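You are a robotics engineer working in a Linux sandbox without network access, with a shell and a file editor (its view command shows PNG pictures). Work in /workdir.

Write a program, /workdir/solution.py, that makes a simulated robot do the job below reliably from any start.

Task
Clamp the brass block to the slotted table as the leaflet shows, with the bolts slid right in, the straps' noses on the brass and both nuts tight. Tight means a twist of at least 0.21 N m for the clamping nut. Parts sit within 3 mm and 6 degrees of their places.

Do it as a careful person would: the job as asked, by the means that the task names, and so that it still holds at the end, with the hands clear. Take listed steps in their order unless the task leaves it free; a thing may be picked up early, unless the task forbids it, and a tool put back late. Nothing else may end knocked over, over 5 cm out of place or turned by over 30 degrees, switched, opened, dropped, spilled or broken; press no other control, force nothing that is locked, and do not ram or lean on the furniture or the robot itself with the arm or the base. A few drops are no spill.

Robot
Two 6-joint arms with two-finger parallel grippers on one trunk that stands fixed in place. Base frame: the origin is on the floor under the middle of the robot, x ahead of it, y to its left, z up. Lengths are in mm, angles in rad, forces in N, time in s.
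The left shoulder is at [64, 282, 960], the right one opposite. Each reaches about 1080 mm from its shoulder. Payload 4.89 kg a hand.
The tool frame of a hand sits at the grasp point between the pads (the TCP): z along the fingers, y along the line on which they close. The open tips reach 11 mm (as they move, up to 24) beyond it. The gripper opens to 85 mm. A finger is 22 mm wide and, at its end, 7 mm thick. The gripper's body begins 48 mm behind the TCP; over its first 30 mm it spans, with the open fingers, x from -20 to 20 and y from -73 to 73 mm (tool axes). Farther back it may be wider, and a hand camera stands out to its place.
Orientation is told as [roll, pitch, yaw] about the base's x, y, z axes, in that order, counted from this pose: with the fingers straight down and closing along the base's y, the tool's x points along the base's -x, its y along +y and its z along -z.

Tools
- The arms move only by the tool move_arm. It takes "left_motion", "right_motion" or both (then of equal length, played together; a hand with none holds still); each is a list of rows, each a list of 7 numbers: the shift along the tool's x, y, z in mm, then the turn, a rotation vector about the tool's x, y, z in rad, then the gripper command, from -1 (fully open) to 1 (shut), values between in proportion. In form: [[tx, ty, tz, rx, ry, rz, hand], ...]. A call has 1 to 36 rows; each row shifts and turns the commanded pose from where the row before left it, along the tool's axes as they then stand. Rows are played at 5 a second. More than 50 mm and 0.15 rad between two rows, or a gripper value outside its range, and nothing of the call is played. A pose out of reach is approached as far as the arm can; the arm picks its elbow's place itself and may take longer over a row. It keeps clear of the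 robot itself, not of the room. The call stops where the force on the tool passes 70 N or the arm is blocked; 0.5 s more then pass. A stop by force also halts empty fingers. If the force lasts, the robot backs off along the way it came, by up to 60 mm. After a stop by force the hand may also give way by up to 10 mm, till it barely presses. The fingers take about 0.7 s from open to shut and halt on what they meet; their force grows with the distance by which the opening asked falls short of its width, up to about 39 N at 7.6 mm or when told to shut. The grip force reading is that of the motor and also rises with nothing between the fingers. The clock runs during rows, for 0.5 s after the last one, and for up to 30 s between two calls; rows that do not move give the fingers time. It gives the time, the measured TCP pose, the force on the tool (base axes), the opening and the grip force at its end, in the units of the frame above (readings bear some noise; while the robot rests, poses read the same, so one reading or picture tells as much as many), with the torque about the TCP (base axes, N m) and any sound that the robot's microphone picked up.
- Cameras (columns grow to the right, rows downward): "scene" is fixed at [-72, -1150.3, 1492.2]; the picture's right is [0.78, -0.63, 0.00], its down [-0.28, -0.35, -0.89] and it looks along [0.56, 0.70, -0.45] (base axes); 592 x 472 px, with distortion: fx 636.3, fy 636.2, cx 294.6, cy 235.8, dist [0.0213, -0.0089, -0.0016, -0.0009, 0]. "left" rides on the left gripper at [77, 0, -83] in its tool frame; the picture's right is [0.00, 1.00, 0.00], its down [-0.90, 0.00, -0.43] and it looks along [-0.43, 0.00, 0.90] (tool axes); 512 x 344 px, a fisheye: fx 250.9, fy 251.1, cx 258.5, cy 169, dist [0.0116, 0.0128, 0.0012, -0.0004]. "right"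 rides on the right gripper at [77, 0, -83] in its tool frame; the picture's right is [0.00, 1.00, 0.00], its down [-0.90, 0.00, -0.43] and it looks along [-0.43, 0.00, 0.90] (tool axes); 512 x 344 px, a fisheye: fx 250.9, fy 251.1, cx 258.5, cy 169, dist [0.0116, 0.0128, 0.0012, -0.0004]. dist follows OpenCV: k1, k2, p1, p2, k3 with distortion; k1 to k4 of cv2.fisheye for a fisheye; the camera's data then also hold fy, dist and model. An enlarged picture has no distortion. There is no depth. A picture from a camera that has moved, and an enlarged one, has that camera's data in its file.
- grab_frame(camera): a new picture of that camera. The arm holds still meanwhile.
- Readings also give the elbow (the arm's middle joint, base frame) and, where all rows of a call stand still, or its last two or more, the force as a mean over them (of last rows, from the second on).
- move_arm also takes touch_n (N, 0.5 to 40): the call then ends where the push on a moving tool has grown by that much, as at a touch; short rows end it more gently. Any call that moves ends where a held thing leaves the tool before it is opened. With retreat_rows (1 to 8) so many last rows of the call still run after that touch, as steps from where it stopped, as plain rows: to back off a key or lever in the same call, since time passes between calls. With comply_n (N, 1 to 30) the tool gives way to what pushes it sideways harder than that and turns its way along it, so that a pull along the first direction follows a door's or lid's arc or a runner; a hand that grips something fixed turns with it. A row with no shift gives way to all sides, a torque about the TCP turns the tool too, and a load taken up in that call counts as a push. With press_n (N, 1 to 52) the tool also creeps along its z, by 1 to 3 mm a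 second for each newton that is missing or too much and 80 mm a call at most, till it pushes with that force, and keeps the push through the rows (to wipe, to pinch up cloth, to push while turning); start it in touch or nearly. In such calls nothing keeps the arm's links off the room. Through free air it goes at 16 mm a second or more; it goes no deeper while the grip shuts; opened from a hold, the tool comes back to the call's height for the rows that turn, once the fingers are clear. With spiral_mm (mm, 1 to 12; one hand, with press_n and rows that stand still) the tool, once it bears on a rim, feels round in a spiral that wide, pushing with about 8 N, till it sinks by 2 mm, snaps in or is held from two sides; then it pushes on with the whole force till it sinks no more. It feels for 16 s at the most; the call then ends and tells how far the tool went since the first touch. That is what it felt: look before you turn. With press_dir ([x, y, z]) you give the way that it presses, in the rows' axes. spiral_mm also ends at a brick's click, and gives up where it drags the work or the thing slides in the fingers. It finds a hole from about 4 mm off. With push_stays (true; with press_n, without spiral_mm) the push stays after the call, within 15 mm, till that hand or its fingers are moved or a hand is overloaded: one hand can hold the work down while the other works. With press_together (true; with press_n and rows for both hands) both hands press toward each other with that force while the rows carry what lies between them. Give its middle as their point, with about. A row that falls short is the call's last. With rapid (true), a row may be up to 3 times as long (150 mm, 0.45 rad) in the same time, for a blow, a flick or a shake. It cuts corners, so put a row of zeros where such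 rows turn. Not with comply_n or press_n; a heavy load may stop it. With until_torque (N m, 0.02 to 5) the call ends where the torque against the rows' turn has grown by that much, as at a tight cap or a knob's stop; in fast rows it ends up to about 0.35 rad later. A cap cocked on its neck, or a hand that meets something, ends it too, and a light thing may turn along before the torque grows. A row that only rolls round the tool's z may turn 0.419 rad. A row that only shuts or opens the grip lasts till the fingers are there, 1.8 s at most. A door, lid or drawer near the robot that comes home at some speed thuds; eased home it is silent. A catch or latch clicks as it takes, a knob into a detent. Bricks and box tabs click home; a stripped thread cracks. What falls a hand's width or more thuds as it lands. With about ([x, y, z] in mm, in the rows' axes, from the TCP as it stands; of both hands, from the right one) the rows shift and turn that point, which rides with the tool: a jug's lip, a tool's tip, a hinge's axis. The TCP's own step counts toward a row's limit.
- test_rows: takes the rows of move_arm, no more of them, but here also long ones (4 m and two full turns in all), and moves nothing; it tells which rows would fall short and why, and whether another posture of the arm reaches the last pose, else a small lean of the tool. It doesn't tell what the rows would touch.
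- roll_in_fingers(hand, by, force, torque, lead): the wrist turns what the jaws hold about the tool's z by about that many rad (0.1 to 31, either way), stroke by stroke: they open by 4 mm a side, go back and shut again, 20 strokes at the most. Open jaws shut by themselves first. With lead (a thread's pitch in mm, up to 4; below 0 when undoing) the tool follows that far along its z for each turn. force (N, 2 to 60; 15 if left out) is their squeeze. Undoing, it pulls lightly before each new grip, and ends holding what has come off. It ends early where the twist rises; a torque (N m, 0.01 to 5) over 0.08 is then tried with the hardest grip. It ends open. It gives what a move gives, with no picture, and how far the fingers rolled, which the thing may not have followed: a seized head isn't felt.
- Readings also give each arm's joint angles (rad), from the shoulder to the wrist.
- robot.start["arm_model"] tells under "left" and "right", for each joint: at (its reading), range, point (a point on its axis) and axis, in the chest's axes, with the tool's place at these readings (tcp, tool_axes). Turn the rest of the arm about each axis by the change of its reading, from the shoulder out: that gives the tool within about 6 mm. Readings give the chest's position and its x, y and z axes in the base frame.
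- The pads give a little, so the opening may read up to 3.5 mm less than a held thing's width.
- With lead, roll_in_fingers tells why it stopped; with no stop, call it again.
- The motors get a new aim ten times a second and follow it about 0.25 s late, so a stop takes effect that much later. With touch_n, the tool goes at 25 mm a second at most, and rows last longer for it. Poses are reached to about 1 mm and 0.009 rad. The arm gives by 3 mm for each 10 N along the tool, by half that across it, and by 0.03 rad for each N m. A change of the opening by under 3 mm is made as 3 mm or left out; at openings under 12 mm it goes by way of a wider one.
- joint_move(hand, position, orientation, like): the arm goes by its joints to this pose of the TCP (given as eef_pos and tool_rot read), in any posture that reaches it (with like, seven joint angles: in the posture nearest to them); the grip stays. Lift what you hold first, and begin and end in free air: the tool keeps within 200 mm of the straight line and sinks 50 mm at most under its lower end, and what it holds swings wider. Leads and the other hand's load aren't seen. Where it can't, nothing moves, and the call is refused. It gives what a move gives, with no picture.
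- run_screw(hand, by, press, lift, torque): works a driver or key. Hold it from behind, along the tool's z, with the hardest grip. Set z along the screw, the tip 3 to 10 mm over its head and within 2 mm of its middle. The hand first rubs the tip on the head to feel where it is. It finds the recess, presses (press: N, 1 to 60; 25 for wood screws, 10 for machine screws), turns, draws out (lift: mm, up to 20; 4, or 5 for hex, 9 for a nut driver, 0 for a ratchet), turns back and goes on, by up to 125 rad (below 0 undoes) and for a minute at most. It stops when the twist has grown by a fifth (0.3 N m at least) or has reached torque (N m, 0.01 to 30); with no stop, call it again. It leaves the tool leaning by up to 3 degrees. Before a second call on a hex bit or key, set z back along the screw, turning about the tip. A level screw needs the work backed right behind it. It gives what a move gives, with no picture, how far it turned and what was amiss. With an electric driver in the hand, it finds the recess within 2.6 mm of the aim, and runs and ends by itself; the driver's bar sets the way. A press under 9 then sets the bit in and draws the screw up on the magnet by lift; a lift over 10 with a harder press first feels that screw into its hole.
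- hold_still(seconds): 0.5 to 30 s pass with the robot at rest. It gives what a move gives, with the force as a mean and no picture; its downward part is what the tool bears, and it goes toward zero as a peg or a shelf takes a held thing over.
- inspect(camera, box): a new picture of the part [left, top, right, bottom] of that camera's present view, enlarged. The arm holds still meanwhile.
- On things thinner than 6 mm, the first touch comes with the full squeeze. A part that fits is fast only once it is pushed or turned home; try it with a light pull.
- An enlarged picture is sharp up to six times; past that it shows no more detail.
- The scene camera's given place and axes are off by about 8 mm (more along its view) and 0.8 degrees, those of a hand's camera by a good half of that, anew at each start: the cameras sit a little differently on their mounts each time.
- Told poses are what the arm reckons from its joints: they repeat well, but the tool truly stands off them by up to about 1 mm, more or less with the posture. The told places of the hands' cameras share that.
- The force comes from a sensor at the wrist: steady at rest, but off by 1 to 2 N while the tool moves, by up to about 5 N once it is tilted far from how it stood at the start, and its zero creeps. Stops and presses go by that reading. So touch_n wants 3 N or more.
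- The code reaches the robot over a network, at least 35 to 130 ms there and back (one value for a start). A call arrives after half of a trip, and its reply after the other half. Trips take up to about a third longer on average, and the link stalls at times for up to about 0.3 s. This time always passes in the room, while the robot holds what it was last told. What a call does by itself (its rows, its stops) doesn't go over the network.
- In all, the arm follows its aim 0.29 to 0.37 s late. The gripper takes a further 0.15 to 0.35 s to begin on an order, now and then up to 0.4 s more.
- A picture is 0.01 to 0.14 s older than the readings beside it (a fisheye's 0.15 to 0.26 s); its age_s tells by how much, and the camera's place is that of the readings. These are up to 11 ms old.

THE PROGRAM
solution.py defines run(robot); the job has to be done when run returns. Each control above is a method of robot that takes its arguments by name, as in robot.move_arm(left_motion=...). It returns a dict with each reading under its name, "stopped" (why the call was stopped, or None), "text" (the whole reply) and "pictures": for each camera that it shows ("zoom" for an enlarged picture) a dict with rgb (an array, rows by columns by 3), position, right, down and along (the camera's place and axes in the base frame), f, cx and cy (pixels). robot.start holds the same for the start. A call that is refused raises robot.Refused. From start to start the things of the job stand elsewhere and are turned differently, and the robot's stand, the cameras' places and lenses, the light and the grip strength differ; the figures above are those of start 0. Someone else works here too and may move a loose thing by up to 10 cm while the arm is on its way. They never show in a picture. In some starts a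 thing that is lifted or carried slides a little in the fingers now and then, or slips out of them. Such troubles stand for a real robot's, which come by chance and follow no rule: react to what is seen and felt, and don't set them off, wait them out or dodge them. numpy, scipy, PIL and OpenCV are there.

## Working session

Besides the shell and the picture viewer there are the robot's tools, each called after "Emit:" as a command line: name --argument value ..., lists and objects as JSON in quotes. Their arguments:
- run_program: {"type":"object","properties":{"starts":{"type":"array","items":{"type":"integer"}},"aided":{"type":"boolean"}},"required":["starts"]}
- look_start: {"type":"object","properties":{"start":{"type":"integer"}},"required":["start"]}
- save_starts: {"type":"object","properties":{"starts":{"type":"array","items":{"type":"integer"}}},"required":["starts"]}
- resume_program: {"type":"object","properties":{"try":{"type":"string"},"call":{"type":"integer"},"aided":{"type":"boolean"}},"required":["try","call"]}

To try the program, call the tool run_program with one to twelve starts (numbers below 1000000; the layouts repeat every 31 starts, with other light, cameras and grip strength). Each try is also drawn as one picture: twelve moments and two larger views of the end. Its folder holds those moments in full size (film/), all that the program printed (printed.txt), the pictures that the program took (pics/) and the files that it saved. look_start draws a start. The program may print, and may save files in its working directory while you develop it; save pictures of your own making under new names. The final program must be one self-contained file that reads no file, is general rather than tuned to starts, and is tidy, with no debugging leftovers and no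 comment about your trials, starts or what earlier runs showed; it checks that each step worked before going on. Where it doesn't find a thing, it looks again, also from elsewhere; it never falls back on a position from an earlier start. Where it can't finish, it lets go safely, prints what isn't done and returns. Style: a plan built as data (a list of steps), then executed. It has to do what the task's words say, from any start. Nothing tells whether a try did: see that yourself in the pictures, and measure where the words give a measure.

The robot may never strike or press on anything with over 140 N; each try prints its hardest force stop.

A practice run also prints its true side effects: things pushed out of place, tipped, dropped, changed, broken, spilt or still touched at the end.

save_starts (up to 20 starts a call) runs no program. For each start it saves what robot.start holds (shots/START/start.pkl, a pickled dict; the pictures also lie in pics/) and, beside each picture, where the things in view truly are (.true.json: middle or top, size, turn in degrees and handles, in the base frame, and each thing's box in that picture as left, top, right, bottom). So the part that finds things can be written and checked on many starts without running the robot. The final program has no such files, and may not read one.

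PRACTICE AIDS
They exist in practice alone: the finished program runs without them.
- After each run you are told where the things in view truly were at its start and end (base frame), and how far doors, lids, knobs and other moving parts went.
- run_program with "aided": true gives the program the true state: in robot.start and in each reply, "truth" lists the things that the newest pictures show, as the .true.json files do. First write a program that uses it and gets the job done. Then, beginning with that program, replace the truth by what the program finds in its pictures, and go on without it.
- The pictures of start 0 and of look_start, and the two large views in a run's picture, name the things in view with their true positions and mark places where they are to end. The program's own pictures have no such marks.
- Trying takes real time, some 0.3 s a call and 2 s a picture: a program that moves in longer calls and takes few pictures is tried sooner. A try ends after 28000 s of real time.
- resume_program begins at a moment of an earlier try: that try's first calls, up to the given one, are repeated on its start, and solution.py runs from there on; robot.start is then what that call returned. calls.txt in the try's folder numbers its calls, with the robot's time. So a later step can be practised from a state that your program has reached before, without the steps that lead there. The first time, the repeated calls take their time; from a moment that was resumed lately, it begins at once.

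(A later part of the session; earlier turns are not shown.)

```bash
cd /workdir; ls; cat build.sh; wc -l src/*
```

```text
__pycache__
base.py
build.sh
dv.sh
ed.py
geomfit.py
gf2.py
mont.py
off.py
pics
runs
shots
solution.py
src
start0
t1.py
t2.py
t3.py
t4.py
t5.py
t6.py
t7.py
t8.py
tl.py
tmp
tru.py
vw.py
#!/bin/bash
cd /workdir
cat src/[0-8]*.py > solution.py
if [ -n "$1" ]; then cat src/98_dev.py src/99_$1.py >> solution.py; fi
python3 -m py_compile solution.py && wc -l solution.py
   208 src/00_head.py
   133 src/10_shapes.py
   222 src/20_vision.py
   213 src/25_finding.py
   248 src/30_arm.py
   280 src/40_scene.py
   149 src/50_planning.py
   440 src/60_job.py
    97 src/98_dev.py
     4 src/99_a.py
    27 src/99_n.py
    12 src/99_r.py
    22 src/99_s2.py
    15 src/99_survey.py
    28 src/99_t.py
  2098 total
```

```bash
cd /workdir; cat src/00_head.py src/60_job.py
```

```text
"""Clamps the brass block to the slotted table, in the order that the leaflet shows.

The parts are found by fitting their outlines to the pictures of the hand cameras. Each one is
fetched (set down and taken afresh where it lies badly or too far away), measured in the fingers,
put in by touch and checked by sight. Lengths are in mm, angles in rad, poses are 4 x 4 matrices.
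"""
import copy
import functools
import itertools
from collections import Counter, namedtuple

import cv2
import numpy as np
from scipy.spatial import ConvexHull
from scipy.spatial.transform import Rotation

X, Y, Z = np.eye(3)


class Trouble(Exception):
    """A step did not go as it should."""


# ------------------------------------------------------------------ geometry

def unit(v):
    return v / np.maximum(np.linalg.norm(v, axis=-1, keepdims=True), 1e-12)


def ramp(value, zero, one):
    return np.clip((value - zero) / (one - zero), 0, 1)


def spin(rotvec):
    return Rotation.from_rotvec(rotvec).as_matrix()


def rotvec(R):
    return Rotation.from_matrix(R).as_rotvec()


def pose(R=np.eye(3), p=(0, 0, 0)):
    T = np.eye(4)
    T[:3, :3], T[:3, 3] = R, p
    return T


def inv(T):
    return pose(T[:3, :3].T, -T[:3, :3].T @ T[:3, 3])


def apply(T, points):
    return np.asarray(points, float) @ T[:3, :3].T + T[:3, 3]


def shifted(T, by):
    return pose(T[:3, :3], T[:3, 3] + by)


def backed(tool, by):
    return tool @ pose(p=(0, 0, -by))


def nudged(T, step):
    """T shifted by step[:3] and turned about its own origin by step[3:], both in base axes."""
    return pose(spin(step[3:]) @ T[:3, :3], T[:3, 3] + step[:3])


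def offset(A, B):
    """The step that takes A to B."""
    return np.r_[B[:3, 3] - A[:3, 3], rotvec(B[:3, :3] @ A[:3, :3].T)]


def angle(a, b):
    return float(np.arccos(np.clip(unit(a) @ unit(b), -1, 1)))


def aligning(a, b):
    """The least turn that takes direction a to direction b."""
    axis = np.cross(a, b)
    if np.linalg.norm(axis) < 1e-9:
        axis = np.cross(a, X if abs(unit(a)[0]) < 0.9 else Y)
    return spin(unit(axis) * angle(a, b))


def aligned(T, own, direction):
    """T, turned as little as brings its own axis into that direction."""
    return pose(aligning(T[:3, :3] @ own, direction) @ T[:3, :3], T[:3, 3])


def heading(v):
    return float(np.arctan2(v[1], v[0]))


def level(a):
    return np.array([np.cos(a), np.sin(a), 0.0])


def box(xs, ys, zs):
    return np.array(list(itertools.product(xs, ys, zs)), float)


def lattice(x, y):
    """Points 20 mm apart, up to x and y either way."""
    return box(np.arange(-x, x + 1, 20), np.arange(-y, y + 1, 20), (0,))


def circle(r, z, x=0.0, sides=24):
    a = np.arange(sides) * 2 * np.pi / sides
    return np.c_[x + r * np.cos(a), r * np.sin(a), np.full(sides, float(z))]


def lathe(profile, x=0.0, sides=24):
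    return np.vstack([circle(r, z, x, sides) for r, z in profile])


class Solid:
    """A convex body, given by its corners."""

    def __init__(self, corners):
        self.hull = ConvexHull(corners)
        self.corners = self.hull.points[self.hull.vertices]
        self.planes = np.unique(self.hull.equations.round(5) + 0.0, axis=0)
        self.middle = self.corners.mean(0)
        self.radius = np.linalg.norm(self.corners - self.middle, axis=1).max()

    def edges(self):
        hull = self.hull
        for i, neighbours in enumerate(hull.neighbors):
            for j in neighbours:
                n, m = hull.equations[i, :3], hull.equations[j, :3]
                if j > i and n @ m < 0.99999:
                    a, b = np.intersect1d(hull.simplices[i], hull.simplices[j])
                    yield hull.points[a], hull.points[b], n, m

    def outside(self, points):
        """How far outside the points are, at least; below 0 inside."""
        return (points @ self.planes[:, :3].T + self.planes[:, 3]).max(-1)

    def hides(self, points, eye, margin):
        """Which points the body, grown by margin, hides from the eye."""
        ray = eye - points
        length = np.linalg.norm(ray, axis=1)
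        ray = ray / length[:, None]
        hidden = np.zeros(len(points), bool)
        near = np.linalg.norm(np.cross(self.middle - points, ray), axis=1) < self.radius + 2 * abs(margin)
        if near.any():
            rate = ray[near] @ self.planes[:, :3].T
            rate[np.abs(rate) < 1e-9] = 1e-9
            t = (margin - self.planes[:, 3] - points[near] @ self.planes[:, :3].T) / rate
            enter = np.where(rate < 0, t, 0.3).max(1)
            leave = np.where(rate > 0, t, np.inf).min(1)
            hidden[near] = (np.maximum(enter, 0.3) < leave) & (enter < length[near])
        return hidden


class Shape:
    """A body made of convex solids, with points along the edges that show in pictures.

    An edge is (end, end, normal, normal); it shows where one of its two faces does, and on a
    rounded surface only as the outline.
    """

    def __init__(self, solids, edges, spacing):
        self.solids = solids
        self.corners = np.vstack([s.corners for s in solids])
        self.middle = (self.corners.min(0) + self.corners.max(0)) / 2
        self.radius = np.linalg.norm(self.corners - self.middle, axis=1).max()
        rows = []
        for a, b, n, m in edges:
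            a, b = np.asarray(a, float), np.asarray(b, float)
            count = max(1, round(np.linalg.norm(b - a) / spacing))
            rows += [np.r_[a + (b - a) * (k + 0.5) / count, unit(b - a), n, m] for k in range(count)]
        rows = np.array(rows).reshape(-1, 4, 3)
        self.points, self.tangents, self.first, self.second = rows.transpose(1, 0, 2)
        bend = (self.first * self.second).sum(1)
        self.rounded = (bend > 0.95) & (bend < 0.99999)
        self.roughly = functools.cache(lambda way: self.showing(self.middle + 300 * unit(np.array(way, float)))[::2])

    def hides(self, points, eye, margin):
        return np.any([s.hides(points, eye, margin) for s in self.solids], axis=0)

    def showing(self, eye):
        """Indices of the edge points that show to an eye given in the shape's own frame."""
        ray = unit(eye - self.points)
        a, b = (self.first * ray).sum(1), (self.second * ray).sum(1)
        facing = np.where(self.rounded, a * b < 0, np.maximum(a, b) > 0.06)
        index = np.flatnonzero(facing & (np.abs((self.tangents * ray).sum(1)) < 0.97))
        return index[~self.hides(self.points[index], eye, -0.12)]

    def outside(self, points):
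        return np.min([s.outside(points) for s in self.solids], axis=0)


def drawn(corners, normal=Z, closed=True):
    """The edges of a figure that lies in one face."""
    pairs = list(zip(corners, list(corners[1:]) + [corners[0]]))
    return [(a, b, normal, normal) for a, b in (pairs if closed else pairs[:-1])]


def oblong(x0, x1, y0, y1, z):
    return [(x0, y0, z), (x1, y0, z), (x1, y1, z), (x0, y1, z)]


def edges_of(*solids):
    return [edge for solid in solids for edge in solid.edges()]


# ------------------------------------------------------------------ handling the parts

TOUCH, PITCH, THREAD, STRAP_LEAD = 4.0, 1.25, 7.2, 0.02
SNUG, TIGHT, WELL_TIGHT, HARDEST = 0.12, 0.225, 0.26, 0.33
SEATED, SHIFT_ALLOWED, TURN_ALLOWED, ATTEMPTS = 1.8, 2.5, 0.09, 14


class Hold:
    """A part in a hand; grip is its pose in the tool frame."""

    def __init__(self, arm, part, grip, width):
        self.arm, self.part, self.grip, self.width = arm, part, grip, width

    @property
    def T(self):
        return self.arm.tool @ self.grip

    @property
    def load(self):
        return apply(self.grip, self.part.kind.shape.points[::3])

    def tool_for(self, T):
        return T @ inv(self.grip)

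    def check(self):
        if not self.width - 5 < self.arm.gap < self.width + 3:
            raise Trouble(f"the {self.part.kind.name} is not in the fingers")

    def measure(self, screens):
        """Sees how the part sits in the fingers, also where it has slid in them."""
        self.check()
        kind, tool = self.part.kind, self.arm.tool
        view = self.arm.picture(apply(self.T, kind.shape.middle), kind.shape.radius + 8)
        rolling = 0.15 if kind is BOLT else 0.01
        firm = refine(kind.shape, self.T, [view], (3, 2, 1.2, 0.8, 0.6),
                      (self.T, tool[:3, :3], (1.5, 0.6, 0.15, 0.005, 0.02, rolling)), screens)
        seeds = [tool @ pose(spin(Y * turn), (x, 0, 20 + z)) @ pose(p=(0, 0, -20)) @ self.grip
                 for x, z, turn in itertools.product((-4, 0, 4), (0, 5), (-0.25, 0, 0.25))]
        slid = max((refine(kind.shape, T, [view], (4, 2.5, 1.5, 0.8, 0.6),
                           (T, tool[:3, :3], (10, 0.6, 10, 0.005, 0.4, rolling)), screens) for T in seeds),
                   key=lambda fit: fit.merit)
        fit = slid if slid.score > firm.score + 0.07 else firm
        if fit.score < 0.35:
            raise Trouble(f"the {kind.name} can't be made out in the fingers")
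        self.grip = inv(tool) @ fit.T


class Wrench:
    """A hand that turns a nut stroke by stroke, about the line on which its bolt belongs."""

    def __init__(self, scene, hold, seat):
        self.scene, self.hold, self.arm, self.seat = scene, hold, hold.arm, seat
        self.upright = pose(aligned(self.arm.aim, Z, -Z)[:3, :3], np.r_[seat[:2, 3], self.arm.aim[2, 3]])
        self.lowest = hold.tool_for(seat)[2, 3]
        self.angle, self.idle = 0.0, 0.0
        terrain = scene.terrain(hold.part)
        angles = np.arange(-30, 31) * 0.1
        tools = np.array([self.swung(self.upright, a, self.lowest - self.upright[2, 3]) for a in angles])
        blocked = angles[~self.arm.reaches(tools) | (self.arm.body_room(terrain, tools, hold.width + 8) < 0)]
        back, forth = max([-3.0, *(blocked[blocked < 0] + 0.1)]), min([3.0, *(blocked[blocked > 0] - 0.1)])
        self.first = max(back, min(forth - 3.0, 0.0), -3.0)
        self.last = min(forth, self.first + 3.0)

    def swung(self, T, by, rise=0.0):
        """T turned clockwise about the bolt's line."""
        R, axis = spin(-Z * by), self.seat[:3, 3]
        return pose(R @ T[:3, :3], axis + R @ (T[:3, 3] - axis) + rise * Z)

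    def swing(self, to, rate, pitch=0.0, still=0, **options):
        start, by = self.arm.aim, to - self.angle
        angles = np.linspace(0, by, int(abs(by) / rate) + 2)
        path = [self.swung(start, a, max(-pitch * a / (2 * np.pi), min(self.lowest - start[2, 3], 0))) for a in angles]
        stopped = self.arm.play(path + path[-1:] * still, **options)
        self.angle -= rotvec(self.arm.aim[:3, :3] @ start[:3, :3].T)[2]
        return stopped

    def regrip(self):
        arm = self.arm
        arm.set_fingers(self.hold.width + 8)
        self.swing(self.first, 0.4)
        arm.steer(self.swung(self.upright, self.first, arm.aim[2, 3] - self.upright[2, 3]))
        self.idle = arm.twist
        arm.set_fingers(SHUT)
        self.hold.check()

    def turn(self, by, torque):
        """Turns briskly by that much in all, or till the twist is that high; says whether it was."""
        while by > 0.3:
            if self.angle > self.first + 0.1:
                self.regrip()
            by -= self.last - self.angle
            if self.swing(self.last, 0.3, PITCH, until_torque=torque):
                return True
        return False

    def borne(self):
        """The highest twist that the nut bears at rest, as the jaws go over one flat of its rim."""
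        self.regrip()
        twists = [0.0]
        while len(twists) < 15 and max(twists) < WELL_TIGHT and self.angle < self.last:
            self.swing(self.angle + 0.045, 0.1, still=2)
            twists.append(self.arm.twist - self.idle)
        return max(twists)

    def tighten(self):
        """Brisk strokes keep the time short in which the nut can drag its strap round."""
        for needed in (WELL_TIGHT, WELL_TIGHT - 0.015, TIGHT, TIGHT):
            if not self.turn(60.0, SNUG):
                break
            self.turn(2.5, HARDEST)
            if self.borne() >= needed:
                return
        raise Trouble("the clamping nut does not come tight")


class Job:
    """Carries out the steps of the plan."""

    def __init__(self, robot):
        self.scene, self.hold, self.amiss = Scene(robot), None, []

    def part_of(self, name):
        return next((part for part in self.scene.parts if part.seat == name), None)

    def bolt_under(self, step):
        return next((part for part in self.scene.parts if part.kind is BOLT and part.seat in step.on), None)

    def seat(self, step, like=None):
        """Where the step's part is to be, turned most like the given pose; one that goes on a bolt follows that."""
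        T, bolt = self.scene.table @ step.seat, self.bolt_under(step)
        if bolt:
            T = T @ pose(spin(Z * STRAP_LEAD))
            T[:2, 3] = apply(bolt.T, (0, 0, BOLT_LENGTH))[:2]
        if like is None:
            return T
        return min(alike_poses(step.kind, T), key=lambda other: np.linalg.norm(offset(other, like)[3:]))

    def in_place(self, step, T):
        seat = self.scene.table @ step.seat
        miss = T[:3, 3] - seat[:3, 3]
        turn = angle(T[:3, 2], Z) if step.drive else turn_between(step.kind, T, seat)
        return np.linalg.norm(miss) < SHIFT_ALLOWED and abs(miss[2]) < 1.5 and turn < TURN_ALLOWED

    def caught(self, step, T):
        """Whether a part at T is in the slot or on the thread, where it can't be lifted."""
        miss = T[:3, 3] - self.seat(step)[:3, 3]
        way = self.scene.table[:3, :3] @ step.entry
        share = np.clip(miss @ way / max(way @ way, 1e-6), 0, 1)
        return bool(step.drive) and angle(T[:3, 2], Z) < 0.2 and np.linalg.norm(miss - share * way) < 3 and share < 0.85

    def carry_out(self, plan):
        """Works at the first step that isn't done, till all are seen to be done."""
        attempts = Counter()
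        while True:
            step = next((step for step in plan if not self.part_of(step.name)), None)
            if step is None:
                self.review(plan)
                if all(self.part_of(step.name) for step in plan):
                    return
                continue
            attempts[step.name] += 1
            if attempts[step.name] > ATTEMPTS:
                raise Trouble(f"no attempt to {step.name} has worked")
            try:
                self.advance(step)
            except Trouble as trouble:
                print(f"Trying again to {step.name}: {trouble}.")
                had_part = self.hold is not None
                self.recover(step)
                if had_part:
                    self.review(plan)

    def advance(self, step):
        """Moves a part of the step's kind once: into its seat, or to where it can be taken better."""
        for part in self.candidates(step):
            self.scene.study(part)
            if step.kind is not NUT and self.in_place(step, part.T):
                part.seat = step.name
                return
            move = self.choose(step, part)
            if move:
                break
        else:
            raise Trouble(f"no {step.kind.name} can be gripped where it lies")
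        caught = self.caught(step, part.T)
        self.pick(part, move)
        if not caught and move.end is None:
            self.set_aside()
        elif caught or self.deliver(step, move):
            if step.drive:
                step.drive(self, step, self.seat(step, self.hold.T))
            self.let_go()
            self.examine(step, part, move.arm)

    def candidates(self, step):
        """The loose parts of the step's kind, the nearest to the seat first."""
        scene = self.scene
        if any(part.T is None for part in scene.parts if part.kind is step.kind):
            scene.find_again(step.kind)
        loose = [part for part in scene.parts if part.kind is step.kind and part.seat is None and part.T is not None]
        if not loose:
            raise Trouble(f"no {step.kind.name} is to be seen")
        return sorted(loose, key=lambda part: np.linalg.norm(part.middle - self.seat(step)[:3, 3]))

    def choose(self, step, part):
        """The part's next move; low clutter is left to the touch of the fingers if need be."""
        planners = [Planner(self.scene, part, step, self.seat(step), clutter) for clutter in (True, False)]
        moves = (way(planner) for way in (Planner.from_rest, Planner.anyhow) for planner in planners)
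        return next(filter(None, moves), None)

    def pick(self, part, move):
        scene, arm, kind = self.scene, move.arm, part.kind
        arm.opening = move.opening
        hover = arm.nearest(backed(part.T @ move.grasp, HOVER))
        scene.travel(arm, hover)
        view = arm.picture(part.middle, kind.shape.radius + 12)
        fit = refine(kind.shape, part.T, [view], (3, 2, 1.2, 0.8), standing(part.T, hover[:3, :3]), scene.screens(part))
        if fit.score < 0.35 or np.linalg.norm(offset(part.T, fit.T)[:3]) > 3.5:
            raise Trouble(f"the {kind.name} is no longer where it was")
        tool = fit.T @ move.grasp
        arm.steer(arm.nearest(backed(tool, CLEAR + 10 * (kind is BOLT)), 6))
        if arm.follow([backed(tool, 15), tool], step=4, still=2, touch_n=TOUCH + 1):
            if arm.distance(tool) > 3.5:
                arm.withdraw()
                scene.look_around(SEARCHING[0])
                raise Trouble(f"the fingers met something beside the {kind.name}")
            arm.follow([backed(arm.aim, 2.5)], still=1)
        arm.set_fingers(SHUT)
        grip = inv(move.grasp)
        grip[:3, 3] += (inv(arm.tool) @ tool)[:3, 3] * (1, 0, 1)
        self.hold, part.T = Hold(arm, part, grip, move.width), None
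        if move.end is not None or arm.gap < 2.5:
            self.hold.check()

    def deliver(self, step, move):
        """Puts the held part into its fit (True), or sets it down to be taken afresh (False)."""
        scene, hold = self.scene, self.hold
        for feeling in ({}, {"spiral_mm": 2.5}, {"spiral_mm": 4.0}):
            move = self.bring(step, move)
            if not move.final:
                if self.lower(move.end, 4.0, 6.0) > 3.5:
                    scene.avoid(move.end[:3, 3])
                    raise Trouble(f"something is in the way of setting the {step.kind.name} down")
                self.let_go()
                return False
            self.sight(step)
            entry = shifted(self.seat(step, move.end), scene.table[:3, :3] @ step.entry)
            if self.lower(entry, step.rise, 4.0) > SEATED:
                hold.arm.press(8.0, **feeling)
                hold.check()
            if hold.T[2, 3] - entry[2, 3] < SEATED:
                return True
            hold.arm.follow([shifted(hold.arm.aim, (step.rise + 5) * Z)], step=6)
        raise Trouble(f"the {step.kind.name} does not go in")

    def bring(self, step, move):
        """Takes the held part over its place and sees how it sits in the fingers; plans anew if it has slid."""
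        scene, hold = self.scene, self.hold
        for _ in range(3):
            entry = shifted(move.end, scene.table[:3, :3] @ step.entry + step.rise * Z) if move.final else move.end
            scene.travel(hold.arm, hold.arm.nearest(hold.tool_for(shifted(entry, HOVER * Z))), hold.part, hold.load)
            expected = hold.tool_for(move.end)
            hold.measure(scene.screens())
            change = offset(expected, hold.tool_for(move.end))
            if np.linalg.norm(change[:3]) < 2.5 and np.linalg.norm(change[3:]) < 0.06:
                return move
            planned, move = move, Planner(scene, hold.part, step, self.seat(step)).from_hand(
                hold.arm, inv(hold.grip), hold.width)
            if move is None:
                break
            if np.allclose(move.end, planned.end, atol=0.5):
                return move
        raise Trouble(f"the {step.kind.name} has slid too far in the fingers")

    def sight(self, step):
        """Measures the table, and the bolt if the part goes on one, as the hand now stands."""
        scene, hold = self.scene, self.hold
        held = [(step.kind.shape, hold.T)]
        view = hold.arm.picture(apply(scene.table, step.seat[:3, 3] + step.entry), 105)
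        fit = refine(TABLE, scene.table, [view], (3, 2, 1.2, 0.8), standing(scene.table), scene.screens()[1:] + held)
        if fit.score < SURE:
            raise Trouble("the slotted table is not where it was")
        scene.move_table(fit.T)
        bolt = self.bolt_under(step)
        if bolt:
            view = hold.arm.picture(apply(bolt.T, (0, 0, 48)), 30)
            bolt.T = refine(BOLT.shape, bolt.T, [view], (3, 2, 1.2, 0.8),
                            (bolt.T, scene.table[:3, :3], (2, 1, 0.02, 1e-3, 1e-3, 1e-3)), scene.screens(bolt) + held).T

    def lower(self, T, rise, past):
        """Lowers the held part towards T till it touches; gives how far over T it then is."""
        hold = self.hold
        hold.arm.steer(hold.tool_for(shifted(T, (rise + 3) * Z)))
        hold.check()
        hold.arm.follow([shifted(hold.arm.aim, -(rise + 3 + past) * Z)], step=2, touch_n=TOUCH)
        hold.check()
        return hold.T[2, 3] - T[2, 3]

    def let_go(self):
        hold, arm = self.hold, self.hold.arm
        hold.part.T, self.hold = hold.T, None
        arm.set_fingers(max(hold.width, arm.gap) + RELEASE_PLAY)
        arm.withdraw()

    def slide_home(self, step, seat):
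        """Slides the bolt from the pocket along the slot up to the end."""
        hold, arm = self.hold, self.hold.arm
        way = -unit(self.scene.table[:3, :3] @ step.entry)
        for _ in range(4):
            left = (seat[:3, 3] - hold.T[:3, 3]) @ way
            arm.follow([shifted(arm.aim, (left + 2.5) * way)], step=3, touch_n=TOUCH + 2)
            hold.check()
            if (seat[:3, 3] - hold.T[:3, 3]) @ way < 1.2:
                return
            arm.follow([shifted(arm.aim, -2 * way)], still=1)
            arm.press(3.0)
        raise Trouble("the slot bolt does not slide in")

    def screw_home(self, step, seat):
        """Runs the nut down the bolt and tightens it."""
        Wrench(self.scene, self.hold, self.scene.table @ step.seat).tighten()

    def examine(self, step, part, arm):
        """Takes the part as seated if it is seen in its place: at a glance, or else from two sides."""
        scene, kind, seat = self.scene, part.kind, self.seat(step, part.T)
        view = arm.picture(part.middle, kind.shape.radius + 12)
        fit = refine(kind.shape, seat, [view], (3, 2, 1.2, 0.8), standing(seat), scene.screens(part))
        if fit.score > 0.55 and self.in_place(step, fit.T):
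            part.T = fit.T
        else:
            scene.study(part)
        if not self.in_place(step, part.T):
            raise Trouble(f"the {kind.name} does not sit right")
        part.seat = step.name

    def review(self, plan):
        """Looks over the seated parts; one that has left its seat counts as loose, unless another lies on it."""
        scene, seated = self.scene, [step for step in plan if self.part_of(step.name)]
        if not seated:
            return
        views = scene.look_along(scene.table, (-65, 65))
        for view in views:
            fit = refine(TABLE, scene.table, [view], (4, 2.5, 1.5, 0.8), standing(scene.table), scene.screens()[1:])
            if fit.score > SURE:
                view.T = scene.table @ inv(fit.T) @ view.T
        self.amiss = []
        for step in seated:
            part = self.part_of(step.name)
            above = [other for other in seated if step.name in other.on]
            if step.kind is BOLT and above:
                continue
            fit = refine(step.kind.shape, part.T, views, (3, 2, 1.2, 0.8), standing(part.T), scene.screens(part))
            if fit.score > 0.4 and self.in_place(step, fit.T):
                part.T = fit.T
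            elif above:
                self.amiss.append(step.name)
            else:
                part.seat = None

    def recover(self, step):
        """Frees the hand and draws it back; what it still holds is put down."""
        hold = self.hold
        if hold and hold.arm.gap < 2.5:
            hold.part.last, self.hold = hold.T[:3, 3], None
        elif hold and self.caught(step, hold.T):
            self.let_go()
        elif hold:
            self.set_aside()
        for arm in self.scene.arms:
            if arm.tool[2, 3] < self.scene.bench + 110:
                arm.withdraw()

    def set_aside(self):
        """Puts the held part down on a free place by touch, however it lies in the fingers."""
        scene, hold, arm = self.scene, self.hold, self.hold.arm
        arm.follow([arm.nearest(shifted(arm.aim, max(scene.bench + 120 - arm.aim[2, 3], 0) * Z))], step=8)
        terrain, tip = scene.terrain(hold.part), fingertip(arm.gap)
        turns = [spin(Z * yaw) @ arm.aim[:3, :3] for yaw in sorted(np.arange(-5, 7) * np.pi / 6, key=abs)]
        tools = np.array([backed(pose(R, place + 10 * Z), tip)
                          for place in scene.free_places(terrain, hold.part.kind) for R in turns]).reshape(-1, 4, 4)
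        costs = rated(arm, terrain, tools, np.full(len(tools), arm.gap), np.full(len(tools), arm.gap + RELEASE_PLAY))
        if not np.isfinite(costs).any():
            raise Trouble(f"there is no place to put the {hold.part.kind.name} down")
        tool = tools[np.isfinite(costs).argmax()]
        scene.travel(arm, arm.nearest(shifted(tool, 70 * Z)), hold.part, hold.load)
        arm.follow([shifted(tool, 45 * Z), shifted(tool, -10 * Z)], step=2, touch_n=TOUCH)
        self.let_go()

    def finish(self):
        """Leaves the hands open and clear."""
        if self.hold:
            self.hold.arm.follow([shifted(self.hold.arm.aim, -150 * Z)], step=3, touch_n=TOUCH)
            self.let_go()
        for arm in self.scene.arms:
            self.scene.park(arm)


# ------------------------------------------------------------------ the plan

# what is done; to which kind of part; its seat in the table's frame; how far it sinks where it is put in;
# the shift from the seat to there; how it is driven along that; how much the hand may slant; and the steps
# whose parts it lies on
Step = namedtuple("Step", "name kind seat rise entry drive slant on", defaults=(0 * X, None, 0.41, ()))
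BOLT_ALONG, POCKET_ALONG = 50.1, 110.5
ENDS = (("first", 1), ("second", -1))
BOLT_IN, PLATE_ON, BRASS_IN = "slide the {} bolt in", "set the nest plate on the pins", "lay the brass in the nest"
HEEL_IN, STRAP_ON, NUT_ON = "stand the {} heel block at its marks", "lay the {} strap on", "screw the {} nut tight"


def place(along, up):
    """A seat over the slot, facing the table's middle."""
    return pose(spin(Z * np.pi * (along > 0)), (along, 0, up))


PLAN = (
    [Step(BOLT_IN.format(end), BOLT, place(s * BOLT_ALONG, -SLOT_DEPTH), SLOT_DEPTH,
          entry=s * (POCKET_ALONG - BOLT_ALONG) * X, drive=Job.slide_home) for end, s in ENDS]
    + [Step(PLATE_ON, PLATE, place(0, 0), 8.0),
       Step(BRASS_IN, BRASS, place(0, NEST_FLOOR + 6.9), 4.0, on=(PLATE_ON,))]
    + [Step(HEEL_IN.format(end), HEEL, place(s * MARK_ALONG, 0), 3.8) for end, s in ENDS]
    + [Step(STRAP_ON.format(end), STRAP, place(s * BOLT_ALONG, PACK_HEIGHT), 22.6,
            on=(BOLT_IN.format(end), HEEL_IN.format(end), BRASS_IN)) for end, s in ENDS]
    + [Step(NUT_ON.format(end), NUT, place(s * BOLT_ALONG, PACK_HEIGHT + STRAP_HEIGHT), 5.5, entry=THREAD * Z,
            drive=Job.screw_home, slant=0.06, on=(BOLT_IN.format(end), STRAP_ON.format(end))) for end, s in ENDS]
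)


def run(robot):
    job = Job(robot)
    try:
        job.scene.survey()
        job.carry_out(PLAN)
    except Trouble as trouble:
        print(f"Giving up: {trouble}.")
    try:
        job.finish()
    except Trouble as trouble:
        print(f"The hands are not parked: {trouble}.")
    undone = [step.name for step in PLAN if not job.part_of(step.name) or step.name in job.amiss]
    print("Not done: " + "; ".join(undone) + "." if undone else "The brass block is clamped.")
```

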